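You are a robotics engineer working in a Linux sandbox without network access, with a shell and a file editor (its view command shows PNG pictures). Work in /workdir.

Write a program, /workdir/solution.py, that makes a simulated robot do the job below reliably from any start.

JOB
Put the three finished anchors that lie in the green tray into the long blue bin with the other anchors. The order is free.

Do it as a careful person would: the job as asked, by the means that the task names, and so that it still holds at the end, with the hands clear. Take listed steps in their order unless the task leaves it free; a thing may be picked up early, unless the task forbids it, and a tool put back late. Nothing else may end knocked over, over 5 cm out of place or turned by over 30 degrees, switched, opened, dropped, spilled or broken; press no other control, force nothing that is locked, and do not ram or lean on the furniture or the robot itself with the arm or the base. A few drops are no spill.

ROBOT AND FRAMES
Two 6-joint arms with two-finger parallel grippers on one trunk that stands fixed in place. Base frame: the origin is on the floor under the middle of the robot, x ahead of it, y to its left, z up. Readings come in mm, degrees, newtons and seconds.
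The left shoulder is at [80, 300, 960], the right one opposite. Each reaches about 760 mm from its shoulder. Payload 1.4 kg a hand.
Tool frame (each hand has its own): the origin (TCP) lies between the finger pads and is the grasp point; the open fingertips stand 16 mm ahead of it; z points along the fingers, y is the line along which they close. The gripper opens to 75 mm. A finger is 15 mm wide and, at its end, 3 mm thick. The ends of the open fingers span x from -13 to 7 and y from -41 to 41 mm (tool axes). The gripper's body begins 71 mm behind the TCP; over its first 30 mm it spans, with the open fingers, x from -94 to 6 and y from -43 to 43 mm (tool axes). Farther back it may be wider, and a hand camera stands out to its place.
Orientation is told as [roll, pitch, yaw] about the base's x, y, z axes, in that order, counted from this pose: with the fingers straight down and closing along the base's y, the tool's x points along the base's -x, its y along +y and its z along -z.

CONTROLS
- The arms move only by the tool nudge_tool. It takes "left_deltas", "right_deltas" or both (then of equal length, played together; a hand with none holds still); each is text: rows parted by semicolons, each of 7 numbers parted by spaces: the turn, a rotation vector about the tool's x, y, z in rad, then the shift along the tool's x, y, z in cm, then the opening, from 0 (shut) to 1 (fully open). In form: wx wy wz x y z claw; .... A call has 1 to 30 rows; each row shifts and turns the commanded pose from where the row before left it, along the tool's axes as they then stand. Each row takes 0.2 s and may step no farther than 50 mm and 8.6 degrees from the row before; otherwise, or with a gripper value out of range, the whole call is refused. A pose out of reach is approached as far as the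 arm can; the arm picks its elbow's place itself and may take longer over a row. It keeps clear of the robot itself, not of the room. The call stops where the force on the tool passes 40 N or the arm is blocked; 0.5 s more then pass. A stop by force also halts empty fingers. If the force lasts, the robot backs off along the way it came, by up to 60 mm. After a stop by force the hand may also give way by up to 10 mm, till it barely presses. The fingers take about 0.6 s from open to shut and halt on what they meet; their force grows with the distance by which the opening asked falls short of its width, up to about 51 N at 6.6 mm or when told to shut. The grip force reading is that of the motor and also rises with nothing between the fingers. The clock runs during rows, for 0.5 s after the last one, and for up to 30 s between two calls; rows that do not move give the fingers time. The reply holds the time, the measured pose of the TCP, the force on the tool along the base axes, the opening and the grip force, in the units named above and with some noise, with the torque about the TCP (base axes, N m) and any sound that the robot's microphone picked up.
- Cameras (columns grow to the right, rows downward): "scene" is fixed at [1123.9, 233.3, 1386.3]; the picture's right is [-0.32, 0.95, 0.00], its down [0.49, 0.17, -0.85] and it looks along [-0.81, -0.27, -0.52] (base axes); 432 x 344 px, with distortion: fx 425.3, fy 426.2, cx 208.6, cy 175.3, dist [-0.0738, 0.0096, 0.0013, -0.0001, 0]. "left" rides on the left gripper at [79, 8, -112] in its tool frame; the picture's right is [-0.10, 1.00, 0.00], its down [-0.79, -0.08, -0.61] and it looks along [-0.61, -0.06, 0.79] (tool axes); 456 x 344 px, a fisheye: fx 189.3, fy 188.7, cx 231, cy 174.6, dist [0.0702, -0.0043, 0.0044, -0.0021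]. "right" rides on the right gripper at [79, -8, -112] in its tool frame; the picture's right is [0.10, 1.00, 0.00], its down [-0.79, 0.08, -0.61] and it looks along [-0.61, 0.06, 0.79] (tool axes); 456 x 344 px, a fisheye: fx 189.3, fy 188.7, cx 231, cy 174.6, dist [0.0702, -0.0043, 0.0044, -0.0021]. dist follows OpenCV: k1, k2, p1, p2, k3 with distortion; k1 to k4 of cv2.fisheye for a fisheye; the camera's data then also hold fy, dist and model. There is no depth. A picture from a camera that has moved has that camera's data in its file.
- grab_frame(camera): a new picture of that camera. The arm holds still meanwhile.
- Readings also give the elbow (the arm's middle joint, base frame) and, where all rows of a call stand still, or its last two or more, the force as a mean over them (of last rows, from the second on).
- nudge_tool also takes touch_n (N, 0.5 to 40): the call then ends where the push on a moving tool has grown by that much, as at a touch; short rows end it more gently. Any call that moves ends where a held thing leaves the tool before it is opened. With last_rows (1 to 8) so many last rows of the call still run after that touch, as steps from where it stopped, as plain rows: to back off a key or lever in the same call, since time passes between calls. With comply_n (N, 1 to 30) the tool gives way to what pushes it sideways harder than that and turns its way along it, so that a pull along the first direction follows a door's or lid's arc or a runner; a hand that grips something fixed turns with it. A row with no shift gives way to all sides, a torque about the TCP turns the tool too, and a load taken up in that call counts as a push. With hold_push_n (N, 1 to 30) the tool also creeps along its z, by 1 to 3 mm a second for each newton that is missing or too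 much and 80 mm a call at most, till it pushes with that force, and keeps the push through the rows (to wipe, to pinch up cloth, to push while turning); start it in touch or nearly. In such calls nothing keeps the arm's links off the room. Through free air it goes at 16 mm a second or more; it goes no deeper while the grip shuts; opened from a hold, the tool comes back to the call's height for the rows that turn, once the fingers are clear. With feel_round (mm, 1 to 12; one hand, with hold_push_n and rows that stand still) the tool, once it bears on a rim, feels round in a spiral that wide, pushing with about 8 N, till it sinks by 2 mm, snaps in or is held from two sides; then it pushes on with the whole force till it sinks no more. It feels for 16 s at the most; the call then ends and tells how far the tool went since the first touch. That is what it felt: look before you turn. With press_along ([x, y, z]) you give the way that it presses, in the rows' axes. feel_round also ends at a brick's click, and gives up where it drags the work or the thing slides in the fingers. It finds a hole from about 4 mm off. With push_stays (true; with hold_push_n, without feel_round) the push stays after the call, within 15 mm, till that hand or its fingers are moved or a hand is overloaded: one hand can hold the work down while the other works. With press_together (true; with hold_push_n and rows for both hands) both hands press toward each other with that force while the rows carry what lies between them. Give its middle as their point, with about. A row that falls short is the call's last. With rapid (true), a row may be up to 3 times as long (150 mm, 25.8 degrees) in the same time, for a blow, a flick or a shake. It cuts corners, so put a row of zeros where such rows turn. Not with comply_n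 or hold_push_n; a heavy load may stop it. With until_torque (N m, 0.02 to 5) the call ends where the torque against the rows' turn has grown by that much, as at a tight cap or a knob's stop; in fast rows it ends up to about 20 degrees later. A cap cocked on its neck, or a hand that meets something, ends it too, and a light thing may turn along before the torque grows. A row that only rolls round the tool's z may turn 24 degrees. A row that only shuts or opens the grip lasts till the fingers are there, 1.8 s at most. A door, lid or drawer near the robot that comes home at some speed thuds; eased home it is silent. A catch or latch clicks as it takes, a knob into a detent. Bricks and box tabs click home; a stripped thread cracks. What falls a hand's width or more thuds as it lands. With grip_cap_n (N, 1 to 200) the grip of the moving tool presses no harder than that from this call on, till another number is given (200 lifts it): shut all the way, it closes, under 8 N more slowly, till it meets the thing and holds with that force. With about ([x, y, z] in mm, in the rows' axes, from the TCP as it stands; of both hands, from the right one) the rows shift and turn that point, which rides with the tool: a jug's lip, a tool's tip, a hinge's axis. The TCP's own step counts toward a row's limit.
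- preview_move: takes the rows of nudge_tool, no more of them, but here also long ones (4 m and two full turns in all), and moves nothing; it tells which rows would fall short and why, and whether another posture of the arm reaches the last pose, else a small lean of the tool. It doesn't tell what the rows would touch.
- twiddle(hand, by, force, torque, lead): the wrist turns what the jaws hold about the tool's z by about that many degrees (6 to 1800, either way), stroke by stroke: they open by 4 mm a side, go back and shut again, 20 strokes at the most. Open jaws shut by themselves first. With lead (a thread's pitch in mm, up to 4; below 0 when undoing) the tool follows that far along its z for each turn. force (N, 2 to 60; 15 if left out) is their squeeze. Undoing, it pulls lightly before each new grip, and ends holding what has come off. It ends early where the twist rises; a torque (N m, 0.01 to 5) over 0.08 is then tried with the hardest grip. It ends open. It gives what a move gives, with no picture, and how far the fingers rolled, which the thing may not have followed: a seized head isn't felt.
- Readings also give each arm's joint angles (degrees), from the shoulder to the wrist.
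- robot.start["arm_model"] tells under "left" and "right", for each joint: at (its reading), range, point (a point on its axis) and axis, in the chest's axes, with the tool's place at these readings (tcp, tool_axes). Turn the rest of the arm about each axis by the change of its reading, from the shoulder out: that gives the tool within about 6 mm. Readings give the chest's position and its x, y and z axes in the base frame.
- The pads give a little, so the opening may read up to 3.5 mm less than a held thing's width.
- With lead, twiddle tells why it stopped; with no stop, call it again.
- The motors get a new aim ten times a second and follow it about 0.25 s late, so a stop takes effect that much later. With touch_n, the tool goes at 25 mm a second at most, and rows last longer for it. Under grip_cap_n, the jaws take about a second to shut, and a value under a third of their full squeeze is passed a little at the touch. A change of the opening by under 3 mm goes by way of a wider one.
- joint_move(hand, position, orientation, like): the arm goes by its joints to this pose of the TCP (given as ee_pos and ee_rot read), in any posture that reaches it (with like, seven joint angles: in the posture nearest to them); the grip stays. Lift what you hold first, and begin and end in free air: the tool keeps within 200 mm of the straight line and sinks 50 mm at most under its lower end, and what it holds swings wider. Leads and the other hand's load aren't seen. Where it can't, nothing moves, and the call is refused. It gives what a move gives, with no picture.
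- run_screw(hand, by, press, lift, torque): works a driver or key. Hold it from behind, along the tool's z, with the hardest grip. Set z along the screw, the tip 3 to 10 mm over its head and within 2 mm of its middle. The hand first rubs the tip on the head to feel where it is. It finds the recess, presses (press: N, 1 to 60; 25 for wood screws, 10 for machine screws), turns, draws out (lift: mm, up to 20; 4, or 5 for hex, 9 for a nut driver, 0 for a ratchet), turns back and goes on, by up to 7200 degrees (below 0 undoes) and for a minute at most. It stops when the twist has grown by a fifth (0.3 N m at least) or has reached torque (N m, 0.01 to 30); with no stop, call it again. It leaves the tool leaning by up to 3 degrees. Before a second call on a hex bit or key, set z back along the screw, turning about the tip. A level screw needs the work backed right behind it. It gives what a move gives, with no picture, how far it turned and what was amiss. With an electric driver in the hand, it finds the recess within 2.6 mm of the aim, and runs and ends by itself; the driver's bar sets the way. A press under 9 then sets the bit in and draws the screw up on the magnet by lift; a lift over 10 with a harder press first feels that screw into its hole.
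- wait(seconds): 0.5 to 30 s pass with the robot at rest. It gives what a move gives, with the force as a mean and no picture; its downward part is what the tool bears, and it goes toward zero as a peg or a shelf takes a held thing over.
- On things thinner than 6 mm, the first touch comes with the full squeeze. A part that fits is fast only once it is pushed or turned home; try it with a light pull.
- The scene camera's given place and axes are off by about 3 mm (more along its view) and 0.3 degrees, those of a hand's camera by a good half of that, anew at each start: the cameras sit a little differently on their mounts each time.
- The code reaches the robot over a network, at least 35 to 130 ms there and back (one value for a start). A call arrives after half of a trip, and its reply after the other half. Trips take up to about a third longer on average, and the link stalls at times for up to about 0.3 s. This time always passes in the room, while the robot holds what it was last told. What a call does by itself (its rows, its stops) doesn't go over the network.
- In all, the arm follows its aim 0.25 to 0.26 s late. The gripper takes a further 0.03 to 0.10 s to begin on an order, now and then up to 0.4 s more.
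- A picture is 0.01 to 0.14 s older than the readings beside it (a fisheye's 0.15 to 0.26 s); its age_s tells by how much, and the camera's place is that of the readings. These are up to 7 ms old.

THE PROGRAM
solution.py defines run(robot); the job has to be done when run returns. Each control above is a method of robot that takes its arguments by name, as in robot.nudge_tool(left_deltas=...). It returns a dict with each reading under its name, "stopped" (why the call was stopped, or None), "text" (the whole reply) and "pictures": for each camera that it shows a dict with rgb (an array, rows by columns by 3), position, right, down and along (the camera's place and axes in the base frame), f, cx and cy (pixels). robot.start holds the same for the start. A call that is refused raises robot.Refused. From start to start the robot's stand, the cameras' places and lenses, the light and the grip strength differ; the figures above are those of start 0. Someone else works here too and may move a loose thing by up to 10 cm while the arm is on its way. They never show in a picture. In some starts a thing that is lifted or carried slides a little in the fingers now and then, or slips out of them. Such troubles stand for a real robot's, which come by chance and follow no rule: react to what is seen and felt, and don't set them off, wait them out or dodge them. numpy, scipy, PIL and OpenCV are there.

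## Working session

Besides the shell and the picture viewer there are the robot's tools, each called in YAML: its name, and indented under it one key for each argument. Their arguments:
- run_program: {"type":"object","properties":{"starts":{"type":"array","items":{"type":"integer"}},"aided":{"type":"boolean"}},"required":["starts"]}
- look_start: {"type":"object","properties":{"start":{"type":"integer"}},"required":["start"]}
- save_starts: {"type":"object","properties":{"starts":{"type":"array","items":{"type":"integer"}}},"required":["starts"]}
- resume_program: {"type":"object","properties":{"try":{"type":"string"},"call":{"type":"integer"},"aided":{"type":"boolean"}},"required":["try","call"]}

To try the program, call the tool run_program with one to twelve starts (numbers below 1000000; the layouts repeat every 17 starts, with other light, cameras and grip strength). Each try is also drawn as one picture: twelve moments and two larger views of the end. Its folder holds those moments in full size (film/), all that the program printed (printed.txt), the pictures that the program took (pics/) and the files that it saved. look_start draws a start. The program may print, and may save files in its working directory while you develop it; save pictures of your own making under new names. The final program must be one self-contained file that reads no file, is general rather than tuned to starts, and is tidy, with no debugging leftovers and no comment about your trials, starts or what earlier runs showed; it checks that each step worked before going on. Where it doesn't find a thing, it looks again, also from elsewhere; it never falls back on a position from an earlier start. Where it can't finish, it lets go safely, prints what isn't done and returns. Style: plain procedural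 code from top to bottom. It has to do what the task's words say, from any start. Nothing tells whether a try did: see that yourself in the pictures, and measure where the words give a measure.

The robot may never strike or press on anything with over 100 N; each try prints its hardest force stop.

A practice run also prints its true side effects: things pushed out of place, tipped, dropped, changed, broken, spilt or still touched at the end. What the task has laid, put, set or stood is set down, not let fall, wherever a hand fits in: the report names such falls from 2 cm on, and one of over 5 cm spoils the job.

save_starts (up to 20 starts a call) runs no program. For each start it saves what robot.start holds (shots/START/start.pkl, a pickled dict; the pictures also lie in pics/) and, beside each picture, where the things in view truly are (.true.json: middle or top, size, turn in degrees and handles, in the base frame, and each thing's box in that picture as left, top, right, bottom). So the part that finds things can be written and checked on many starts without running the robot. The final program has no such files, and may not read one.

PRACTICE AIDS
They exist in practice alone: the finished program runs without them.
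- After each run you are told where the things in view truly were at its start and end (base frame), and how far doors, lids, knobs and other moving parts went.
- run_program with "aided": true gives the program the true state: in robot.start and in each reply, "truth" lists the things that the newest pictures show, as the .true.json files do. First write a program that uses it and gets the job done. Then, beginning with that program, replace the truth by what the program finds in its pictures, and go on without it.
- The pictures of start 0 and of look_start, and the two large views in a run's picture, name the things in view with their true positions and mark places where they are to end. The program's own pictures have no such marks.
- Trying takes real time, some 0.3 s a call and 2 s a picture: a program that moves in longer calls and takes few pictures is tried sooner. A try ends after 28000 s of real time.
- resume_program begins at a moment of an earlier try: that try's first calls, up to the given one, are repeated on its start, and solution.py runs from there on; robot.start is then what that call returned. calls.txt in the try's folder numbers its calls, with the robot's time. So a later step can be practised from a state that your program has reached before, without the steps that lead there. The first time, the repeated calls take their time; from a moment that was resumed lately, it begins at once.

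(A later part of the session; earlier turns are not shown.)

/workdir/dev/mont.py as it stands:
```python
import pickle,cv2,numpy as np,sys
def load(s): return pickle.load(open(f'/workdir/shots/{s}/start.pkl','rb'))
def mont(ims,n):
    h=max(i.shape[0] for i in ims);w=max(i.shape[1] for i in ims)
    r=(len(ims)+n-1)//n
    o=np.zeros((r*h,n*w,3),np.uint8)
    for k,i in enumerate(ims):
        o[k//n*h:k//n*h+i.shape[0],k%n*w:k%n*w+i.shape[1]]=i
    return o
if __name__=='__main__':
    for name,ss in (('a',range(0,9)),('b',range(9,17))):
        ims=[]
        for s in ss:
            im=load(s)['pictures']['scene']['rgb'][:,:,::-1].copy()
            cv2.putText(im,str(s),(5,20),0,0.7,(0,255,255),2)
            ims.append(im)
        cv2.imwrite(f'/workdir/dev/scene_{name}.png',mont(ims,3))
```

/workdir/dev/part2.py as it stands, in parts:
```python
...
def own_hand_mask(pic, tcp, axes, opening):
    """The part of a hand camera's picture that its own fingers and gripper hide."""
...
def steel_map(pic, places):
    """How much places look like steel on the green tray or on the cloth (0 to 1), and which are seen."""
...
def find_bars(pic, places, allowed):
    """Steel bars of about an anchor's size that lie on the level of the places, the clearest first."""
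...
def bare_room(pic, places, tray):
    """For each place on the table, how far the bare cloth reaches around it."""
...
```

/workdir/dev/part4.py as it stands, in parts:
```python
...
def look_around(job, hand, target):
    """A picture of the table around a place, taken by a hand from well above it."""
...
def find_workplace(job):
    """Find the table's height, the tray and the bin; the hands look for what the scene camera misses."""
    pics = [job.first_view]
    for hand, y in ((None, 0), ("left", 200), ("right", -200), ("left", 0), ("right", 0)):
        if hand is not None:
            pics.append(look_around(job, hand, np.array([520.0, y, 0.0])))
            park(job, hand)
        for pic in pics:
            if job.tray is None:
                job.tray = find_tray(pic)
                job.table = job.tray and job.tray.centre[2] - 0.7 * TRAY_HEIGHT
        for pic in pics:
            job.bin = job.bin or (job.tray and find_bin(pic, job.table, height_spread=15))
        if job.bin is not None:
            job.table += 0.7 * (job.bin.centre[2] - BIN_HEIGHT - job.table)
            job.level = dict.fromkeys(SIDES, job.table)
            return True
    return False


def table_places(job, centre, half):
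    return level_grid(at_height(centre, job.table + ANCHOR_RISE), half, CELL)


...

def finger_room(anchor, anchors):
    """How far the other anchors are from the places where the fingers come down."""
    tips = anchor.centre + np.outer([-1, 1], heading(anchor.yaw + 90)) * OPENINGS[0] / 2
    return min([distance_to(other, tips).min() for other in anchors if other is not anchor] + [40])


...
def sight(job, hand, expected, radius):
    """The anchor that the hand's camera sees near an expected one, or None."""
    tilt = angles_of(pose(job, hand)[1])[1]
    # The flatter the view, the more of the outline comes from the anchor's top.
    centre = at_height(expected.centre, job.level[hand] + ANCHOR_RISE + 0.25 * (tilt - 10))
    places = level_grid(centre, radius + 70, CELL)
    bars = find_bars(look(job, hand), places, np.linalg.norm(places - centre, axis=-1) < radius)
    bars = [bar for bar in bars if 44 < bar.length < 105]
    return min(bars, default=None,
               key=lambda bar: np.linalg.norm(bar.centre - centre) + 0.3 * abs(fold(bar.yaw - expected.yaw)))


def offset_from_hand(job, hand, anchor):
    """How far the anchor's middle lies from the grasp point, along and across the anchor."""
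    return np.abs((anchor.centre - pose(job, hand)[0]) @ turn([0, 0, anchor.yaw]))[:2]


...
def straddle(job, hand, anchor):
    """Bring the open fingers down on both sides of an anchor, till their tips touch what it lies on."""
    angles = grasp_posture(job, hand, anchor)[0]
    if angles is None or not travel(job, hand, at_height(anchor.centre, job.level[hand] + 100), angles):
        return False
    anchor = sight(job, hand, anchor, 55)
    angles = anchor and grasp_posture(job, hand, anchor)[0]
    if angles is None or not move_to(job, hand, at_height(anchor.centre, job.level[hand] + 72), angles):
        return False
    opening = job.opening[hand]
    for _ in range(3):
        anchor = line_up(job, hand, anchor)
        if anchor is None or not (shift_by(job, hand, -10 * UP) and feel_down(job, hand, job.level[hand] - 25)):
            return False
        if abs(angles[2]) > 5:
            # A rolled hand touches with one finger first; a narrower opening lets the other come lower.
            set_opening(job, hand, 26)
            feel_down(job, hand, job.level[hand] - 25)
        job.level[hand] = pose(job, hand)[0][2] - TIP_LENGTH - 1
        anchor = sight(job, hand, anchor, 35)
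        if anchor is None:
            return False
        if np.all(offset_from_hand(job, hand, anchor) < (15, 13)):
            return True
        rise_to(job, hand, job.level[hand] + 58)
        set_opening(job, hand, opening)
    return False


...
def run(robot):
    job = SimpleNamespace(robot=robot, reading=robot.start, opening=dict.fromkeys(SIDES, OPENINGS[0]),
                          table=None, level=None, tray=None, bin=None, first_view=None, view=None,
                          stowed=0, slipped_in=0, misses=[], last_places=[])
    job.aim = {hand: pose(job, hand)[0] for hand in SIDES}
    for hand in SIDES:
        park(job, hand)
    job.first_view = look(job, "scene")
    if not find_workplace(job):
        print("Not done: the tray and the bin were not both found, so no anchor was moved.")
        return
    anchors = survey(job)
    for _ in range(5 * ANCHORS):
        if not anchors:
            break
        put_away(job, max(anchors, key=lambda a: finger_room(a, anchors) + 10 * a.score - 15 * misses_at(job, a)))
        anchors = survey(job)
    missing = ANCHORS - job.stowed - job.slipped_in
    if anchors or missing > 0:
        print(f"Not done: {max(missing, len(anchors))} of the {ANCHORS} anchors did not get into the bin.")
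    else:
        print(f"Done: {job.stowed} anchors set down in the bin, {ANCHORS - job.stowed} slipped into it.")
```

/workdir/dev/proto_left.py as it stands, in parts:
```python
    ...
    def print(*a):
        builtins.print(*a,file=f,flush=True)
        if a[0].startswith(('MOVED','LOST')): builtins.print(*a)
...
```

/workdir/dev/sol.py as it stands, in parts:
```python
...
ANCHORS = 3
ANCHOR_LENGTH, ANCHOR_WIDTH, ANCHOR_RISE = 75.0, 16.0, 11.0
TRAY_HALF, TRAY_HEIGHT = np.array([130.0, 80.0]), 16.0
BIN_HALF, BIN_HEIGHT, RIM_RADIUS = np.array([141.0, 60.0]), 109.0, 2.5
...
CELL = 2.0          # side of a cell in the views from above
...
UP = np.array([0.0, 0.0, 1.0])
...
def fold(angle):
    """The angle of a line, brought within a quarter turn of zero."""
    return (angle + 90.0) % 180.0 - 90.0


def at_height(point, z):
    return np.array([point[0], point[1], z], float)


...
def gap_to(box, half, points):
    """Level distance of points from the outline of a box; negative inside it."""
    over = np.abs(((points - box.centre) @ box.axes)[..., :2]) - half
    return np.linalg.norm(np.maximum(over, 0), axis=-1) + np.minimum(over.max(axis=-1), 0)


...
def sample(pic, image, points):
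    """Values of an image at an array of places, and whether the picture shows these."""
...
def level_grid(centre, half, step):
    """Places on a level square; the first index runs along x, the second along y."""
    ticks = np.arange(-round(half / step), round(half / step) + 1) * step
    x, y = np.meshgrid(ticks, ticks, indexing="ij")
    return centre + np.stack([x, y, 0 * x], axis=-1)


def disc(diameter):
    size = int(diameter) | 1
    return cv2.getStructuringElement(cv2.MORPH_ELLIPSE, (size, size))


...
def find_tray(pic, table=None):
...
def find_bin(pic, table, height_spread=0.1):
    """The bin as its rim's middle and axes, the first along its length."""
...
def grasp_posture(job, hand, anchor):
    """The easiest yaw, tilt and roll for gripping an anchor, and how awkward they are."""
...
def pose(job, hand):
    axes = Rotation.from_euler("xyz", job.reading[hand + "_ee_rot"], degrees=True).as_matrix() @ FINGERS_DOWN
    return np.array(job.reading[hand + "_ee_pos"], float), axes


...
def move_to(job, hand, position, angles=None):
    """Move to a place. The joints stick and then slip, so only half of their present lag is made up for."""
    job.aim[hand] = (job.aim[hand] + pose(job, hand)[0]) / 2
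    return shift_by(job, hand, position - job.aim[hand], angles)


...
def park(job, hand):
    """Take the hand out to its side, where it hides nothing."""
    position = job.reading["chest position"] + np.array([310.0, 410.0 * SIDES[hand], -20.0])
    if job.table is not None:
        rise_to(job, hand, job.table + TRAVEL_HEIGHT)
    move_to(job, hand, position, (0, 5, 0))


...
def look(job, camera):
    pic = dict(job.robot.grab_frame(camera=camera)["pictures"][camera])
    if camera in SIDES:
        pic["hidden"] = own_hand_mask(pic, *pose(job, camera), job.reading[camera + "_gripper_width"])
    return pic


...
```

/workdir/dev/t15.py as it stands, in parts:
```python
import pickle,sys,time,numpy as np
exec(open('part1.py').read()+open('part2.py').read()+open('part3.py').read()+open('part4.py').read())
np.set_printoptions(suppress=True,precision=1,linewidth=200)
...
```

```bash
cd /workdir/runs; awk '/== pick  right <\[381.4 -90.1/{n++} n>=1' 016_start21/log.txt | grep -v "find_tray\|fit_rim\|find_bin\|passing" | cut -c1-170 | head -64; awk '/== pick  left <\[431.7 130.3/{n++} n>=1' 016_start23/log.txt | cut -c1-170 | head -36
```

```text
== pick  right <[381.4 -90.1 758.6] y-15 l73 s0.94>
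  > grasp_posture  right <[381.4 -90.1 758.6] y-15 l73 s0.94> -> [[-14.6 35 0] 25.0]
      . r 382.4 [379.8, -92.9, 910.6] [0.3, -34.8, -14.6] F [-4.7, -4.9, -2.5] w 32.1 T -1.30 q 12.1 109.5 aim [381. -90. 909.]  
      . r 383.6 [385.0, -88.3, 855.3] [1.0, -35.2, -15.1] F [-0.3, 0.7, 2.0] w 32.1 T 0.65 q 18.0 115.9 aim [381. -90. 849.]  
    pic 36 right truth [([397.0, -74.0, 759.0], 87), ([450.0, -199.0, 802.0], 134), ([498.0, -209.0, 810.0], 120), ([428.0, -157.0, 783.0], 64), ([452.0, -142.0, 791.0], 
  > find_bars pic -> [<[392.5 -85.9 766.6] y-21 l89 s0.88>]
  > grasp_posture  right <[392.5 -85.9 766.6] y-21 l89 s0.88> -> [[-41.4 35 0] 49.0]
      . r 385.6 [392.7, -87.2, 820.8] [-0.6, -35.1, -40.8] F [-2.2, -4.4, 1.6] w 32.1 T 0.05 q 32.0 102.1 aim [392. -86. 821.]  
      . r 386.4 [395.3, -84.7, 804.5] [-0.1, -35.1, -41.1] F [0.6, -0.2, 3.5] w 32.1 T 1.28 q 34.4 102.7 aim [392. -86. 801.]  
    pic 37 right truth [([397.0, -74.0, 759.0], 87), ([450.0, -199.0, 802.0], 134), ([498.0, -209.0, 810.0], 120), ([428.0, -157.0, 783.0], 64), ([452.0, -142.0, 791.0], 
  > find_bars pic -> [<[395.1 -77.4 766.6] y-22 l83 s0.78>]
  > offset_from_hand  right <[395.1 -77.4 766.6] y-22 l83 s0.78> -> [2.9 6.7]
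      . r 387.5 [393.8, -79.4, 798.3] [-0.8, -35.0, -40.6] F [-3.3, -4.2, 0.2] w 32.1 T -0.77 q 36.0 101.6 aim [395. -77. 801.]  
    pic 38 right truth [([397.0, -74.0, 759.0], 87), ([450.0, -199.0, 802.0], 134), ([498.0, -209.0, 810.0], 120), ([428.0, -157.0, 783.0], 64), ([452.0, -142.0, 791.0], 
  > find_bars pic -> [<[382.7 -72.6 766.6] y-15 l59 s0.67>]
  > offset_from_hand  right <[382.7 -72.6 766.6] y-15 l59 s0.67> -> [12.5  3.6]
      . r 388.7 [383.6, -71.5, 798.3] [-0.5, -34.9, -41.2] F [-1.9, -2.8, 0.9] w 32.1 T -0.13 q 35.9 101.7 aim [383. -73. 801.]  
    pic 39 right truth [([397.0, -74.0, 759.0], 87), ([450.0, -199.0, 802.0], 134), ([498.0, -209.0, 810.0], 120), ([428.0, -157.0, 783.0], 64), ([452.0, -142.0, 791.0], 
  > find_bars pic -> [<[380.  -73.6 766.5] y-15 l65 s0.68>]
  > offset_from_hand  right <[380.  -73.6 766.5] y-15 l65 s0.68> -> [3. 3.]
      . r 389.8 [384.9, -70.2, 794.3] [0.1, -35.0, -41.5] F [0.0, 0.0, 1.6] w 32.1 T 0.56 q 36.3 102.0 aim [383. -73. 791.]  
== feel_down  right 724.3
      . r 390.6 [384.0, -70.8, 789.6] [-0.4, -34.9, -41.3] F [1.3, 0.5, 1.2] w 32.1 T 0.56 q 37.0 102.1 aim [383. -73. 788.]  
      . r 391.4 [384.0, -71.0, 787.2] [-0.4, -34.9, -41.3] F [-0.6, -1.7, 1.5] w 32.1 T 0.23 q 37.2 102.4 aim [383. -73. 785.]  
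      . r 392.2 [383.9, -71.0, 784.2] [-0.3, -35.0, -41.3] F [-0.1, -0.5, 1.6] w 32.1 T 0.46 q 37.6 102.6 aim [383. -73. 782.]  
      . r 392.9 [384.1, -71.2, 781.2] [-0.2, -35.0, -41.4] F [0.5, 0.3, 2.4] w 32.1 T 0.99 q 37.9 102.8 aim [383. -73. 779.]  
      . r 393.7 [384.2, -71.1, 778.1] [-0.2, -35.0, -41.4] F [0.9, -0.1, 0.9] w 32.1 T 0.40 q 38.4 102.9 aim [383. -73. 776.]  
      . r 394.5 [383.9, -72.0, 774.9] [-0.5, -35.0, -41.3] F [-2.3, -1.6, 2.5] w 32.1 T 0.39 q 38.8 103.0 aim [383. -73. 773.]  
      . r 395.3 [384.4, -71.5, 772.7] [-0.3, -35.0, -41.4] F [0.4, 0.3, 1.8] w 32.1 T 0.66 q 39.1 103.1 aim [383. -73. 770.]  
      . r 396.1 [384.6, -72.5, 769.9] [-0.4, -35.1, -41.4] F [0.3, 0.4, 2.8] w 32.1 T 1.10 q 39.5 103.2 aim [383. -73. 767.]  
      . r 396.9 [384.2, -72.2, 766.4] [-0.5, -35.1, -41.2] F [0.2, -0.2, 2.0] w 32.1 T 0.71 q 40.1 103.2 aim [383. -73. 764.]  
      . r 397.6 [384.9, -72.1, 764.3] [-0.4, -35.2, -41.3] F [-0.2, 0.9, 3.3] w 32.1 T 1.22 q 40.3 103.3 aim [383. -73. 761.]  
      . r 398.4 [384.8, -72.0, 764.2] [-0.4, -35.2, -41.3] F [-1.4, -0.8, 3.8] w 32.1 T 1.06 q 40.3 103.3 aim [383. -73. 758.]  
      . r 399.2 [385.0, -72.2, 764.1] [-0.5, -35.2, -41.3] F [-1.3, -0.7, 6.3] w 32.2 T 2.02 q 40.4 103.3 aim [383. -73. 755.]  
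      . r 400.0 [384.8, -72.1, 764.6] [-0.5, -35.2, -41.2] F [-1.1, -0.4, 0.1] w 32.1 T -0.21 q 40.3 103.3 aim [383. -73. 766.]  
  > feel_down  right 724.3 -> True
    pic 40 right truth [([398.0, -72.0, 759.0], 87), ([450.0, -199.0, 802.0], 134), ([498.0, -209.0, 810.0], 120), ([428.0, -157.0, 783.0], 64), ([452.0, -142.0, 791.0], 
  > find_bars pic -> [<[380.6 -70.4 764.9] y-29 l31 s0.58>]
  > pick  right <[381.4 -90.1 758.6] y-15 l73 s0.94> -> False
      . r 402.1 [382.5, -74.9, 898.0] [-2.0, -35.1, -40.3] F [-1.8, -4.0, -2.0] w 32.1 T -0.95 q 27.4 90.4 aim [383. -73. 909.]  
      . r 402.9 [382.5, -75.0, 904.6] [-2.1, -35.1, -40.3] F [0.7, 0.7, -4.4] w 32.1 T -1.53 q 27.1 89.3 aim [383. -73. 915.]  
      . r 406.3 [309.2, -409.5, 937.8] [0.1, -6.3, -0.2] F [-3.3, 2.0, -1.3] w 32.1 T -0.35 q 4.3 109.0 aim [ 310. -410.  940.]  
== survey 
    pic 41 scene truth [([398.0, -72.0, 759.0], 87), ([450.0, -199.0, 802.0], 134), ([498.0, -209.0, 810.0], 120), ([444.0, -228.0, 790.0], 74), ([518.0, -299.0, 797.0], 
  > find_bars pic -> []
  > find_bars pic -> [<[422.8 -82.4 758.6] y-21 l104 s0.73> <[627.8 109.3 758.6] y-69 l85 s0.53> <[ 720.3 -203.7  758.6] y-5 l91 s0.48>]
      . r 414.2 [349.3, -113.0, 991.4] [0.7, -15.2, 35.2] F [-3.4, -2.9, -2.1] w 32.1 T -0.57 q 11.4 88.7 aim [ 351. -111.  990.]  
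    pic 42 right truth [([398.0, -72.0, 759.0], 87), ([450.0, -199.0, 802.0], 134), ([498.0, -209.0, 810.0], 120), ([462.0, -131.0, 806.0], 95), ([428.0, -157.0, 783.0], 
  > find_bars pic -> [<[384.3 -86.1 758.6] y-19 l75 s0.97> <[ 557.8 -125.7  758.6] y-48 l110 s0.96> <[ 397.2 -238.3  758.6] y-48 l110 s0.90> <[494.6 -85.6 758.6] y19 l62 
      . r 420.2 [305.6, -408.1, 940.7] [-0.1, -4.5, -0.4] F [-4.2, 2.4, -1.8] w 32.1 T -0.58 q 4.8 107.9 aim [ 310. -410.  940.]  
  > survey  -> [<[384.3 -86.1 758.6] y-19 l75 s0.97>]
  > grasp_posture  left <[384.3 -86.1 758.6] y-19 l75 s0.97> -> [[-19.4 35 0] 25.0]
  > grasp_posture  right <[384.3 -86.1 758.6] y-19 l75 s0.97> -> [[-19.4 40 0] 30.0]
  > grasp_posture  left <[377.4  15.  747.6] y0 l0 s0.00> -> [[0 10 0] 0.0]
  > grasp_posture  right <[377.4  15.  747.6] y0 l0 s0.00> -> [[0 10 0] 0.0]
== pick  left <[384.3 -86.1 758.6] y-19 l75 s0.97>
  > grasp_posture  left <[384.3 -86.1 758.6] y-19 l75 s0.97> -> [[-19.4 35 0] 25.0]
      . l 425.2 [383.6, -84.9, 910.4] [-0.6, -34.9, -19.1] F [-4.3, 7.5, -2.3] w 57.4 T -1.59 q 33.7 80.0 aim [384. -86. 909.]  
      . l 426.4 [385.9, -89.4, 859.0] [-0.8, -35.2, -19.0] F [1.4, -0.4, 2.0] w 57.4 T 1.00 q 37.6 85.9 aim [384. -86. 855.]  
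    pic 43 left truth [([398.0, -72.0, 759.0], 87), ([450.0, -199.0, 802.0], 134), ([498.0, -209.0, 810.0], 120), ([462.0, -131.0, 806.0], 95), ([428.0, -157.0, 783.0], 6
  > find_bars pic -> [<[ 391.1 -138.7  771.9] y41 l86 s0.92> <[406.4 -89.2 771.9] y-21 l94 s0.93>]
  > grasp_posture  left <[406.4 -89.2 771.9] y-21 l94 s0.93> -> [None inf]
  > pick  left <[384.3 -86.1 758.6] y-19 l75 s0.97> -> False
      . l 428.4 [384.5, -86.7, 898.9] [0.2, -34.0, -19.6] F [-1.9, 5.1, -3.1] w 57.4 T -1.82 q 35.6 79.2 aim [384. -86. 909.]  
== pick  left <[431.7 130.3 760.4] y-26 l81 s0.83>
  > grasp_posture  left <[431.7 130.3 760.4] y-26 l81 s0.83> -> [[-25.7 10 0] 0.0]
      . l 193.1 [429.9, 128.9, 911.5] [-0.4, -10.2, -25.8] F [-8.7, 4.8, -1.4] w 43.7 T -0.98 q 31.5 78.9 aim [432. 130. 910.]  
      . l 194.3 [432.7, 127.5, 858.8] [-0.4, -10.5, -25.7] F [-0.3, -0.3, 1.7] w 43.7 T 0.58 q 34.4 86.6 aim [432. 130. 854.]  
    pic 18 left truth [([431.0, 130.0, 759.0], 87), ([515.0, 193.0, 763.0], 87), ([470.0, -135.0, 797.0], 90), ([490.0, -105.0, 806.0], 99)]
  > find_bars pic -> [<[426.3 136.5 765.4] y-24 l71 s0.92>]
  > grasp_posture  left <[426.3 136.5 765.4] y-24 l71 s0.92> -> [[-23.5 10 0] 0.0]
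      . l 195.8 [426.5, 135.4, 827.9] [-0.3, -10.1, -23.9] F [-1.1, -0.6, 1.8] w 43.7 T 0.56 q 35.4 92.4 aim [426. 137. 826.]  
      . l 196.6 [426.0, 136.9, 807.8] [-0.3, -9.9, -23.8] F [-0.2, 0.2, 1.9] w 43.7 T 0.60 q 37.2 94.5 aim [426. 137. 806.]  
    pic 19 left truth [([431.0, 130.0, 759.0], 87), ([515.0, 193.0, 763.0], 87), ([470.0, -135.0, 797.0], 90)]
  > find_bars pic -> [<[426.6 137.2 765.3] y-21 l71 s0.88>]
  > offset_from_hand  left <[426.6 137.2 765.3] y-21 l71 s0.88> -> [0.4 0.4]
      . l 197.8 [425.8, 136.9, 797.2] [-0.3, -10.1, -23.7] F [0.7, -0.7, 2.2] w 43.7 T 0.96 q 38.2 95.5 aim [426. 137. 796.]  
== feel_down  left 729.3
      . l 198.6 [426.3, 136.7, 795.5] [-0.3, -10.1, -23.7] F [-0.2, 0.4, 1.0] w 43.7 T 0.30 q 38.5 95.5 aim [426. 137. 793.]  
      . l 199.5 [426.6, 136.5, 792.0] [-0.3, -10.0, -23.7] F [0.4, 0.1, 1.5] w 43.7 T 0.58 q 39.0 95.5 aim [426. 137. 790.]  
      . l 200.3 [426.6, 136.6, 789.1] [-0.3, -10.1, -23.7] F [-0.4, -0.6, 1.3] w 43.7 T 0.43 q 39.2 95.9 aim [426. 137. 787.]  
      . l 201.1 [426.0, 136.5, 784.9] [-0.3, -9.9, -23.7] F [-0.2, 0.7, 1.1] w 43.7 T 0.28 q 39.8 95.9 aim [426. 137. 784.]  
      . l 202.0 [426.9, 136.3, 782.1] [-0.3, -10.0, -23.7] F [-3.5, 1.8, 2.2] w 43.7 T 0.12 q 40.2 96.0 aim [426. 137. 781.]  
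      . l 202.8 [426.8, 135.6, 781.7] [-0.3, -10.2, -23.7] F [2.1, -0.4, 3.4] w 43.7 T 1.62 q 40.2 96.1 aim [426. 137. 778.]  
      . l 203.6 [426.9, 135.9, 781.5] [-0.3, -10.2, -23.7] F [1.7, -0.6, 5.1] w 43.7 T 2.23 q 40.2 96.1 aim [426. 137. 775.]  
      . l 204.5 [427.2, 136.2, 781.3] [-0.2, -10.2, -23.6] F [2.0, -0.4, 6.7] w 43.7 T 2.91 q 40.2 96.2 aim [426. 137. 772.]  
      . l 205.3 [427.4, 136.3, 782.0] [-0.2, -10.2, -23.6] F [0.9, -0.7, -0.1] w 43.6 T 0.27 q 40.1 96.1 aim [426. 137. 784.]  
  > feel_down  left 729.3 -> True
    pic 20 left truth [([431.0, 130.0, 759.0], 87), ([515.0, 193.0, 763.0], 87), ([470.0, -135.0, 797.0], 90)]
  > find_bars pic -> [<[417.4 140.2 776.1] y-24 l62 s0.76>]
  > offset_from_hand  left <[417.4 140.2 776.1] y-24 l62 s0.76> -> [10.8  0.4]
      . l 206.9 [427.0, 136.5, 783.4] [-0.1, -10.2, -23.5] F [-1.1, 0.2, 1.4] w 0.0 T 0.38 q 39.9 96.2 aim [426. 137. 784.]  
      . l 208.0 [425.8, 136.8, 783.1] [0.0, -9.9, -23.5] F [-0.3, -0.4, 1.3] w 43.6 T 0.47 q 40.0 96.2 aim [426. 137. 784.]  
  > pick  left <[431.7 130.3 760.4] y-26 l81 s0.83> -> False
      . l 209.8 [424.3, 138.3, 897.6] [0.0, -8.3, -23.5] F [0.3, 0.6, -1.8] w 43.6 T -0.64 q 31.8 81.7 aim [426. 137. 910.]  
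      . l 210.7 [424.3, 137.6, 906.4] [0.0, -8.2, -23.6] F [-5.6, 2.5, -3.0] w 43.6 T -1.39 q 31.6 80.1 aim [426. 137. 918.]  
      . l 213.7 [308.6, 410.6, 934.4] [-0.3, -5.4, 0.4] F [0.6, -1.1, -0.9] w 43.6 T -0.20 q 5.2 108.9 aim [310. 410. 940.]  
== survey 
    pic 21 scene truth [([432.0, 132.0, 759.0], 87), ([515.0, 193.0, 763.0], 87), ([470.0, -135.0, 797.0], 90), ([479.0, -193.0, 790.0], 74), ([553.0, -263.0, 798.0], 106
  > find_tray pic 749.4 -> box[516.9 191.4 760.6] yaw -45 lean 0.0
```

```bash
cd /workdir/dev; python - <<'EOF'
def sub(f,a,b):
    s=open(f).read(); assert s.count(a)==1,(f,a,s.count(a)); open(f,'w').write(s.replace(a,b))
s=open('part4.py').read()
a=s.index('def table_places'); b=s.index('def finger_room')
s=s[:a]+'''def behind_bin(job, pic, places):
    """Which places the bin covers in a picture."""
    rays = pic["position"] - places
    shares = np.linspace(0, min(1.0, (job.bin.centre[2] - places[0, 0, 2]) / rays[0, 0, 2]), 9)
    return np.any([gap_to(job.bin, BIN_HALF, places + share * rays) < 3 for share in shares], axis=0)


def stray_ground(job):
    """Places on the table, and those of them where steel can only be an anchor that has left the tray."""
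    places = level_grid(at_height((job.tray.centre + job.bin.centre) / 2, job.table + ANCHOR_RISE), 380, CELL)
    bare = bare_room(job.view, places - ANCHOR_RISE * UP, job.tray) > 10
    clear = (cv2.dilate(np.uint8(bare), disc(50 / CELL)) > 0) | (gap_to(job.tray, TRAY_HALF, places) < 25)
    steel = cv2.dilate(np.uint8(steel_map(job.view, places)[0] > 0.5), disc(14 / CELL)) > 0
    return places, (clear & ~steel) | behind_bin(job, job.view, places)


def loose_anchors(job, pic, with_strays):
    """The anchors that a picture shows in the tray and, if asked, on the table."""
    if with_strays:
        places, allowed = job.stray_ground
    else:
        places, allowed = level_grid(at_height(job.tray.centre, job.table + ANCHOR_RISE), 190, CELL), False
    allowed = (allowed | (gap_to(job.tray, TRAY_HALF, places) < -4)) & ~behind_bin(job, pic, places)
    bars = [bar for bar in find_bars(pic, places, allowed) if 67 < bar.length < 98 and misses_at(job, bar) < 4]
    return [bar for rank, bar in enumerate(bars) if bar.score > (0.56 if rank < ANCHORS - job.stowed else 0.8)]


def misses_at(job, anchor):
    return sum(np.linalg.norm((point - anchor.centre)[:2]) < 22 for point in job.misses)


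def survey(job):
    """The anchors that are still to be put away. The hands look for those that the scene camera misses."""
    job.view = look(job, "scene")
    job.tray = find_tray(job.view, job.table) or job.tray
    job.bin = find_bin(job.view, job.table) or job.bin
    job.stray_ground = job.stray_ground or stray_ground(job)
    anchors = loose_anchors(job, job.view, False)
    if job.stowed + len(anchors) < ANCHORS:
        anchors = loose_anchors(job, job.view, True)
    if anchors or job.stowed >= ANCHORS:
        return anchors
    for target in job.last_places[::-1][:2] + [job.tray.centre, (job.tray.centre + job.bin.centre) / 2, job.bin.centre]:
        hand = "left" if target[1] > 80 else "right"
        anchors = loose_anchors(job, look_around(job, hand, target), True)
        park(job, hand)
        if anchors:
            break
    return anchors


'''+s[b:]
open('part4.py','w').write(s)
sub('part4.py','''    bars = find_bars(look(job, hand), places, np.linalg.norm(places - centre, axis=-1) < radius)
    bars = [bar for bar in bars if 44 < bar.length < 105]
''','''    pic = look(job, hand)
    allowed = (np.linalg.norm(places - centre, axis=-1) < radius) & ~behind_bin(job, pic, places)
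    bars = [bar for bar in find_bars(pic, places, allowed) if 44 < bar.length < 105]
''')
sub('part4.py','''    anchor = sight(job, hand, anchor, 55)
    angles = anchor and grasp_posture(job, hand, anchor)[0]
    if angles is None or not move_to(job, hand, at_height(anchor.centre, job.level[hand] + 72), angles):
        return False
    opening = job.opening[hand]
''','''    expected, anchor = anchor, sight(job, hand, anchor, 55)
    if anchor is None:
        return False
    as_expected = np.linalg.norm((anchor.centre - expected.centre)[:2]) < 25 and abs(fold(anchor.yaw - expected.yaw)) < 15
    angles = grasp_posture(job, hand, anchor)[0] or (angles if as_expected else None)
    if angles is None or not move_to(job, hand, at_height(anchor.centre, job.level[hand] + 72), angles):
        return False
    opening = job.opening[hand]
''')
sub('part4.py','''        anchor = sight(job, hand, anchor, 35)
        if anchor is None:
            return False
        if np.all(offset_from_hand(job, hand, anchor) < (15, 13)):
''','''        # From this low the fingers may hide the anchor; the grip then tells whether it is there.
        anchor = sight(job, hand, anchor, 35)
        if anchor is None or np.all(offset_from_hand(job, hand, anchor) < (15, 13)):
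''')
sub('part4.py','''    pics = [job.first_view]
''','''    pics = [look(job, "scene")]
''')
sub('part4.py','''    job.first_view = look(job, "scene")
''','')
sub('part4.py','first_view=None, view=None,','view=None, stray_ground=None,')
EOF
cat > t17.py <<'EOF'
import pickle,sys,glob,time,numpy as np
exec(''.join(open(f'part{i}.py').read() for i in (1,2,3,4)))
from mont import mont
np.set_printoptions(suppress=True,precision=0,linewidth=200)
ims=[]
for d in sorted(glob.glob('../runs/016_*')):
    D=pickle.load(open(d+'/D.pkl','rb'))
    job=SimpleNamespace(misses=[],stowed=0)
    p=D[0][1]; job.tray=find_tray(p); job.table=job.tray.centre[2]-.7*16; job.bin=find_bin(p,job.table,15); job.table+=.7*(job.bin.centre[2]-109-job.table)
    job.view=D[1][1]; job.tray=find_tray(job.view,job.table); job.stray_ground=stray_ground(job)
    pl,al=job.stray_ground
    v,_=sample(job.view,job.view['rgb'],pl); v=v.copy(); v[al,0]=np.minimum(v[al,0].astype(int)+90,255); ims.append(np.ascontiguousarray(v[::-1,::-1,::-1]))
    for k,(c,p,T,r) in enumerate(D):
        p=dict(p)
        if c!='scene':
            if r[c+'_ee_pos'][2]<960: continue
            job.reading=r; p['hidden']=own_hand_mask(p,*pose(job,c),r[c+'_gripper_width'])
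        A=[np.array(t['centre']) for t in T if t['name']=='finished anchor' and 'centre' in t and t['centre'][2]<772 and gap_to(job.bin,BIN_HALF,np.array(t['centre']))>0]
        B=loose_anchors(job,p,True)
        gh=[(b.centre[:2],round(b.length),round(b.score,2)) for b in B if min([np.linalg.norm((b.centre-a)[:2]) for a in A]+[99])>35]
        ms=[a[:2] for a in A if min([np.linalg.norm((b.centre-a)[:2]) for b in B]+[99])>35]
        if gh or ms: print(d[-7:],k,c,'ghost',gh,'missed',ms)
cv2.imwrite('v.png',mont(ims,3))
EOF
time python t17.py
```

```text
start18 13 scene ghost [] missed [array([485., 155.])]
start21 24 scene ghost [] missed [array([397., -74.])]
start21 33 scene ghost [] missed [array([397., -74.])]
start21 41 scene ghost [] missed [array([398., -72.])]
start21 44 scene ghost [] missed [array([398., -72.])]
start21 45 right ghost [(array([ 373., -211.]), 74, 0.74)] missed []
start21 47 scene ghost [] missed [array([398., -72.])]
start21 48 right ghost [(array([ 469., -315.]), 86, 0.93)] missed []
start21 49 right ghost [(array([ 469., -318.]), 82, 0.91)] missed []
start21 51 left ghost [(array([ 395., -126.]), 87, 0.93)] missed []
start21 53 scene ghost [] missed [array([398., -72.])]
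start21 54 right ghost [(array([559.,  26.]), 78, 0.99)] missed []
start21 56 scene ghost [] missed [array([398., -72.])]
start21 60 left ghost [(array([ 399., -120.]), 95, 0.91)] missed []
start21 62 scene ghost [] missed [array([398., -72.])]
start21 64 scene ghost [] missed [array([398., -72.])]
start21 65 right ghost [] missed [array([398., -72.])]
start21 70 scene ghost [] missed [array([398., -72.])]
start21 72 right ghost [] missed [array([398., -72.])]
start21 74 scene ghost [] missed [array([398., -72.])]
start21 75 right ghost [] missed [array([398., -72.])]
start21 76 right ghost [(array([557.,  22.]), 68, 0.94)] missed []
start21 78 scene ghost [] missed [array([398., -72.])]
start21 80 right ghost [] missed [array([398., -72.])]
start21 81 right ghost [(array([558.,  24.]), 70, 0.95)] missed []
start22 5 scene ghost [] missed [array([462., 110.])]
start22 13 scene ghost [] missed [array([462., 110.])]
start22 17 scene ghost [] missed [array([462., 110.])]
start22 26 scene ghost [] missed [array([462., 110.])]
start22 27 right ghost [(array([539., -48.]), 90, 0.88)] missed []
start22 29 scene ghost [] missed [array([462., 110.])]
start22 50 right ghost [(array([ 431., -116.]), 68, 0.75)] missed []
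start23 42 right ghost [(array([477.,  55.]), 92, 0.58)] missed []
start23 44 right ghost [(array([596.,  17.]), 96, 0.75)] missed []
start23 46 right ghost [(array([610.,  19.]), 94, 0.75)] missed []
start23 55 right ghost [(array([596.,   7.]), 97, 0.77)] missed []
start23 59 right ghost [(array([603.,  24.]), 95, 0.75)] missed []
real	7m42.097s
user	7m35.134s
sys	0m6.068s
```

View /workdir/dev/v.png

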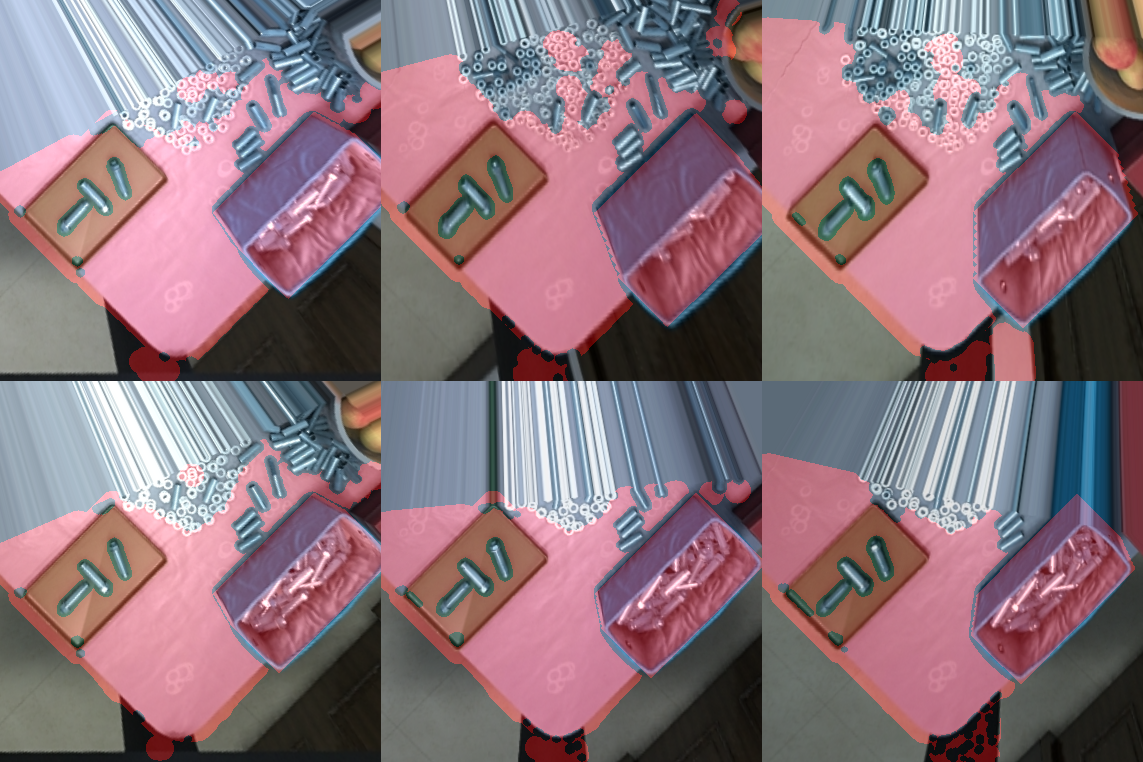

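```bash
cd /workdir/dev && ls && cat build.sh && wc -l part*.py && cat part1.py
```

```text
ana.py
bak1
big.png
build.sh
cam.py
devwrap.py
exp1.py
feel.py
gt.py
hands.png
hook_drop.py
hook_fall.py
kin.py
lib0.py
mont.py
part1.py
part2.py
part3.py
part4.py
proto_left.py
scene_a.png
scene_b.png
sol.py
t1.py
t10.py
t11.py
t12.py
t13.py
t14.py
t15.py
t16.py
t17.py
t2.py
t3.py
t4.py
t5.py
t6.py
t7.py
t8.py
t9.py
tray.py
truth.py
v.png
view.py
#!/bin/bash
cd /workdir/dev
cat part[0-9].py > sol.py
if [ "$1" = dev ]; then cat sol.py devwrap.py $2 > ../solution.py; fi
if [ "$1" = final ]; then cp sol.py ../solution.py; fi
  242 part1.py
  112 part2.py
  182 part3.py
  293 part4.py
  829 total
"""Put the three finished anchors from the green tray into the blue bin.

The tray lies before the left arm and the bin before the right one. So the left hand lays
each anchor on a bare patch of the table, and the right hand sets it on the heap in the bin.
Lengths are in mm, angles in degrees, places in the base frame.
"""
from itertools import product
from types import SimpleNamespace

import cv2
import numpy as np
from scipy import ndimage
from scipy.spatial.transform import Rotation

ANCHORS = 3
ANCHOR_LENGTH, ANCHOR_WIDTH, ANCHOR_RISE = 75.0, 16.0, 11.0
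TRAY_HALF, TRAY_HEIGHT = np.array([130.0, 80.0]), 16.0
BIN_HALF, BIN_HEIGHT, RIM_RADIUS = np.array([141.0, 60.0]), 109.0, 2.5
FULL_OPENING, TIP_LENGTH = 75.0, 16.0
TRAVEL_HEIGHT = BIN_HEIGHT + 52
CELL = 2.0          # side of a cell in the views from above
FEEL_STEP = 3.0     # how far the hand is told to sink between two readings
STRIDE = 25.0       # longest step of a move
OPENINGS = (44.0, 32.0, 58.0)
FULL_GRIP, LIGHT_GRIP = 200.0, 5.0
BIN_PLACES = (-60.0, -20.0, 15.0)               # along the bin, from its middle
RIM_VIEWPOINT = np.array([-72.0, 0.0, 52.0])    # from here the hand's camera sees the bin's near end
JOINT_MARGINS = np.array([5, 5, 0, 43, 5, 5, 6])    # a nearly straight arm strays far from its readings
SIDES = {"left": 1, "right": -1}
UP = np.array([0.0, 0.0, 1.0])
FINGERS_DOWN = np.diag([-1.0, 1.0, -1.0])


# ---------------------------------------------------------------- geometry

def turn(vector):
    """Rotation matrix of a rotation vector in degrees."""
    return Rotation.from_rotvec(vector, degrees=True).as_matrix()


def heading(angle):
    return np.array([np.cos(np.radians(angle)), np.sin(np.radians(angle)), 0.0])


def bearing(vector):
    return float(np.degrees(np.arctan2(vector[1], vector[0])))


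def fold(angle):
    """The angle of a line, brought within a quarter turn of zero."""
    return (angle + 90.0) % 180.0 - 90.0


def at_height(point, z):
    return np.array([point[0], point[1], z], float)


def tool_axes(yaw, tilt=0.0, roll=0.0):
    """Fingers down, tilted to point toward the heading yaw, and rolled about that heading."""
    return turn([0, 0, yaw]) @ turn([roll, 0, 0]) @ turn([0, -tilt, 0]) @ FINGERS_DOWN


def gap_to(box, half, points):
    """Level distance of points from the outline of a box; negative inside it."""
    over = np.abs(((points - box.centre) @ box.axes)[..., :2]) - half
    return np.linalg.norm(np.maximum(over, 0), axis=-1) + np.minimum(over.max(axis=-1), 0)


# ---------------------------------------------------------------- pictures

def camera_axes(pic):
    return np.column_stack([pic["right"], pic["down"], pic["along"]])


def project(pic, points):
    x, y, z = np.moveaxis((points - pic["position"]) @ camera_axes(pic), -1, 0)
    k = pic["dist"]
    if pic["model"] == "fisheye":
        r = np.hypot(x, y) + 1e-9
        t = np.arctan2(r, z)
        scale = t * (1 + k[0] * t**2 + k[1] * t**4 + k[2] * t**6 + k[3] * t**8) / r
        u, v = x * scale, y * scale
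        valid = t < 1.05
    else:
        x, y = x / np.maximum(z, 1.0), y / np.maximum(z, 1.0)
        r2 = x * x + y * y
        scale = 1 + k[0] * r2 + k[1] * r2**2 + k[4] * r2**3
        u = x * scale + 2 * k[2] * x * y + k[3] * (r2 + 2 * x * x)
        v = y * scale + k[2] * (r2 + 2 * y * y) + 2 * k[3] * x * y
        valid = r2 < 1.5
    return np.where(valid, pic["f"] * u + pic["cx"], -9), np.where(valid, pic["fy"] * v + pic["cy"], -9)


def cast(pic, pixels, z):
    """Where the rays of pixels meet the level plane at height z."""
    lens = np.array([[pic["f"], 0, pic["cx"]], [0, pic["fy"], pic["cy"]], [0, 0, 1]])
    undistort = cv2.fisheye.undistortPoints if pic["model"] == "fisheye" else cv2.undistortPoints
    flat = undistort(np.asarray(pixels, float).reshape(-1, 1, 2), lens, np.asarray(pic["dist"], float))
    rays = np.column_stack([flat.reshape(-1, 2), np.ones(len(flat))]) @ camera_axes(pic).T
    return pic["position"] + rays * ((z - pic["position"][2]) / np.minimum(rays[:, 2:], -0.05))


def sample(pic, image, points):
    """Values of an image at an array of places, and whether the picture shows these."""
    u, v = project(pic, points)
    u, v = np.float32(u), np.float32(v)
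    seen = (u > 0) & (v > 0) & (u < image.shape[1] - 1) & (v < image.shape[0] - 1)
    if "hidden" in pic:
        seen &= cv2.remap(pic["hidden"], u, v, cv2.INTER_NEAREST) == 0
    return cv2.remap(image, u, v, cv2.INTER_LINEAR, borderMode=cv2.BORDER_REPLICATE), seen


def log_colours(pic):
    return np.log(cv2.GaussianBlur(pic["rgb"].astype(np.float32), (0, 0), 0.6) + 8)


def blueness(pic):
    rgb = cv2.GaussianBlur(pic["rgb"].astype(np.float32), (0, 0), 0.5)
    total = rgb.sum(axis=2)
    lack_of_red = rgb[..., 1] + rgb[..., 2] - 2 * rgb[..., 0]
    return (rgb[..., 2] > rgb[..., 1]) * lack_of_red / (total + 0.25 * float(np.median(total)) + 10)


def level_grid(centre, half, step):
    """Places on a level square; the first index runs along x, the second along y."""
    ticks = np.arange(-round(half / step), round(half / step) + 1) * step
    x, y = np.meshgrid(ticks, ticks, indexing="ij")
    return centre + np.stack([x, y, 0 * x], axis=-1)


def disc(diameter):
    size = int(diameter) | 1
    return cv2.getStructuringElement(cv2.MORPH_ELLIPSE, (size, size))


def largest_hull(mask):
    """Convex outline of the largest patch of a mask, or None."""
    count, labels, stats, _ = cv2.connectedComponentsWithStats(mask.astype(np.uint8))
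    if count < 2 or stats[1:, cv2.CC_STAT_AREA].max() < 80:
        return None
    return cv2.convexHull(cv2.findNonZero(np.uint8(labels == 1 + np.argmax(stats[1:, cv2.CC_STAT_AREA]))))


def box_from_outline(pic, hull, half, z=None):
    """A level rectangle from its outline in a picture; without z, its known size gives its height."""
    eye = pic["position"]
    plane = eye[2] - 500 if z is None else z
    (x, y), size, angle = cv2.minAreaRect(cast(pic, hull, plane)[:, :2].astype(np.float32))
    if min(size) < 10:
        return None
    yaw = fold(angle if size[0] > size[1] else angle + 90)
    scale = 2 * half.sum() / sum(size) if z is None else 1.0
    misfit = np.abs(np.array([max(size), min(size)]) * scale / (2 * half) - 1).max()
    return SimpleNamespace(centre=eye + scale * (np.array([x, y, plane]) - eye), axes=turn([0, 0, yaw]),
                           misfit=misfit)


# ---------------------------------------------------------------- finding the tray and the bin

def find_tray(pic, table=None):
    red, green, blue = np.moveaxis(log_colours(pic), -1, 0)
    mask = (green - red > 0.24) & (green > blue) & (green > np.log(25))
    hull = largest_hull(cv2.morphologyEx(np.uint8(mask), cv2.MORPH_CLOSE, disc(3)))
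    if hull is None:
        return None
    tray = box_from_outline(pic, hull, TRAY_HALF + 1.7, None if table is None else table + 0.7 * TRAY_HEIGHT)
    return tray if tray is not None and tray.misfit < 0.2 else None


def rim_outline():
    """Points on the bin's slightly bulging rim, with their inward normals, in the bin's own axes."""
    points, normals = [], []
    for side in (-1, 1):
        for t in np.linspace(-0.88, 0.88, 23):
            points.append([t * BIN_HALF[0], side * (BIN_HALF[1] + 1 - 5 * t * t), 0])
            normals.append([0, -side, 0])
        for t in np.linspace(-0.7, 0.7, 11):
            points.append([side * (BIN_HALF[0] - 3 * t * t), t * BIN_HALF[1], 0])
            normals.append([-side, 0, 0])
    return np.array(points), np.array(normals, float)


def fit_rim(pic, guess, pivot, shift_spread, turn_spread):
    """Move a guess of the bin till its rim lies on the edge between the blue piping and the lining."""
    blue = blueness(pic)
    outline, normals = rim_outline()
    centre, axes = guess.centre, guess.axes
    prior = np.diag(1.0 / np.r_[shift_spread, np.radians(turn_spread)] ** 2)
    total = np.zeros(6)
    for reach in (32, 22, 14, 8, 6):
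        points, inward = centre + outline @ axes.T, normals @ axes.T
        across = np.cross(np.cross(inward, axes[:, 2]), points - pic["position"])
        across *= (np.sign(np.sum(across * inward, axis=1)) / np.linalg.norm(across, axis=1))[:, None]
        offsets = np.arange(-reach - 6, reach + 6.1, 0.5)
        profile, inside = sample(pic, blue, points[:, None] + offsets[:, None] * across[:, None])
        profile = np.clip(profile, 0.1, 0.55)
        edge = -ndimage.gaussian_filter1d(profile, 3, axis=1, order=1)
        edge *= (ndimage.maximum_filter1d(profile, 17, axis=1) > 0.3) * ndimage.minimum_filter1d(inside, 9, axis=1)
        best = np.argmax(edge * np.exp(-0.5 * (offsets / (reach + 2.0)) ** 2), axis=1)
        seen = edge[np.arange(len(best)), best] > 0.012
        miss = offsets[best] - RIM_RADIUS
        slopes = np.hstack([across, np.cross(points - pivot, across)])
        step = np.zeros(6)
        for width in (reach, reach / 2, reach / 3, reach / 3):
            weight = seen / (1 + ((miss - slopes @ step) / width) ** 2) ** 2 / 9.0
            step = np.linalg.solve(slopes.T @ (weight[:, None] * slopes) + prior,
                                   slopes.T @ (weight * miss) - prior @ total)
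        total += step
        spin = turn(np.degrees(step[3:]))
        centre, axes = pivot + spin @ (centre - pivot) + step[:3], spin @ axes
    fits = seen & (np.abs(miss - slopes @ step) < 4.5)
    sides = [np.sum(fits & (normals[:, 1] == side)) for side in (-1, 1)]
    if min(sides) < 5 or fits.sum() < 18 or fits.sum() - sum(sides) < 4:
        return None
    return SimpleNamespace(centre=centre, axes=axes)


def find_bin(pic, table, height_spread=0.1):
    """The bin as its rim's middle and axes, the first along its length."""
    blue = blueness(pic)
    hull = largest_hull(blue > 0.42)
    if hull is None:
        return None
    step = 4.0
    places = level_grid(cast(pic, hull.mean(axis=0), table + BIN_HEIGHT)[0], 320, step)
    view, inside = sample(pic, np.clip(blue, 0.15, 0.5), places)
    view = cv2.GaussianBlur(np.where(inside, view, np.float32(0.25)), (0, 0), 1.0)
    outline, normals = rim_outline()
    best, guess = 0.06, None
    for yaw in range(-90, 90, 4):
        axes = turn([0, 0, yaw])
        kernel = np.zeros((81, 81), np.float32)
        for inset, weight in ((0, 1.0), (14, -1.0)):
            cells = np.rint((outline + inset * normals) @ axes.T / step).astype(int) + 40
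            np.add.at(kernel, (cells[:, 0], cells[:, 1]), weight / len(outline))
        score = cv2.filter2D(view, -1, kernel)
        peak = np.unravel_index(np.argmax(score), score.shape)
        if score[peak] > best:
            best, guess = score[peak], SimpleNamespace(centre=places[peak], axes=axes)
    if guess is None:
        return None
    return fit_rim(pic, guess, guess.centre, [40, 40, height_spread], [0.01, 0.01, 10])
```

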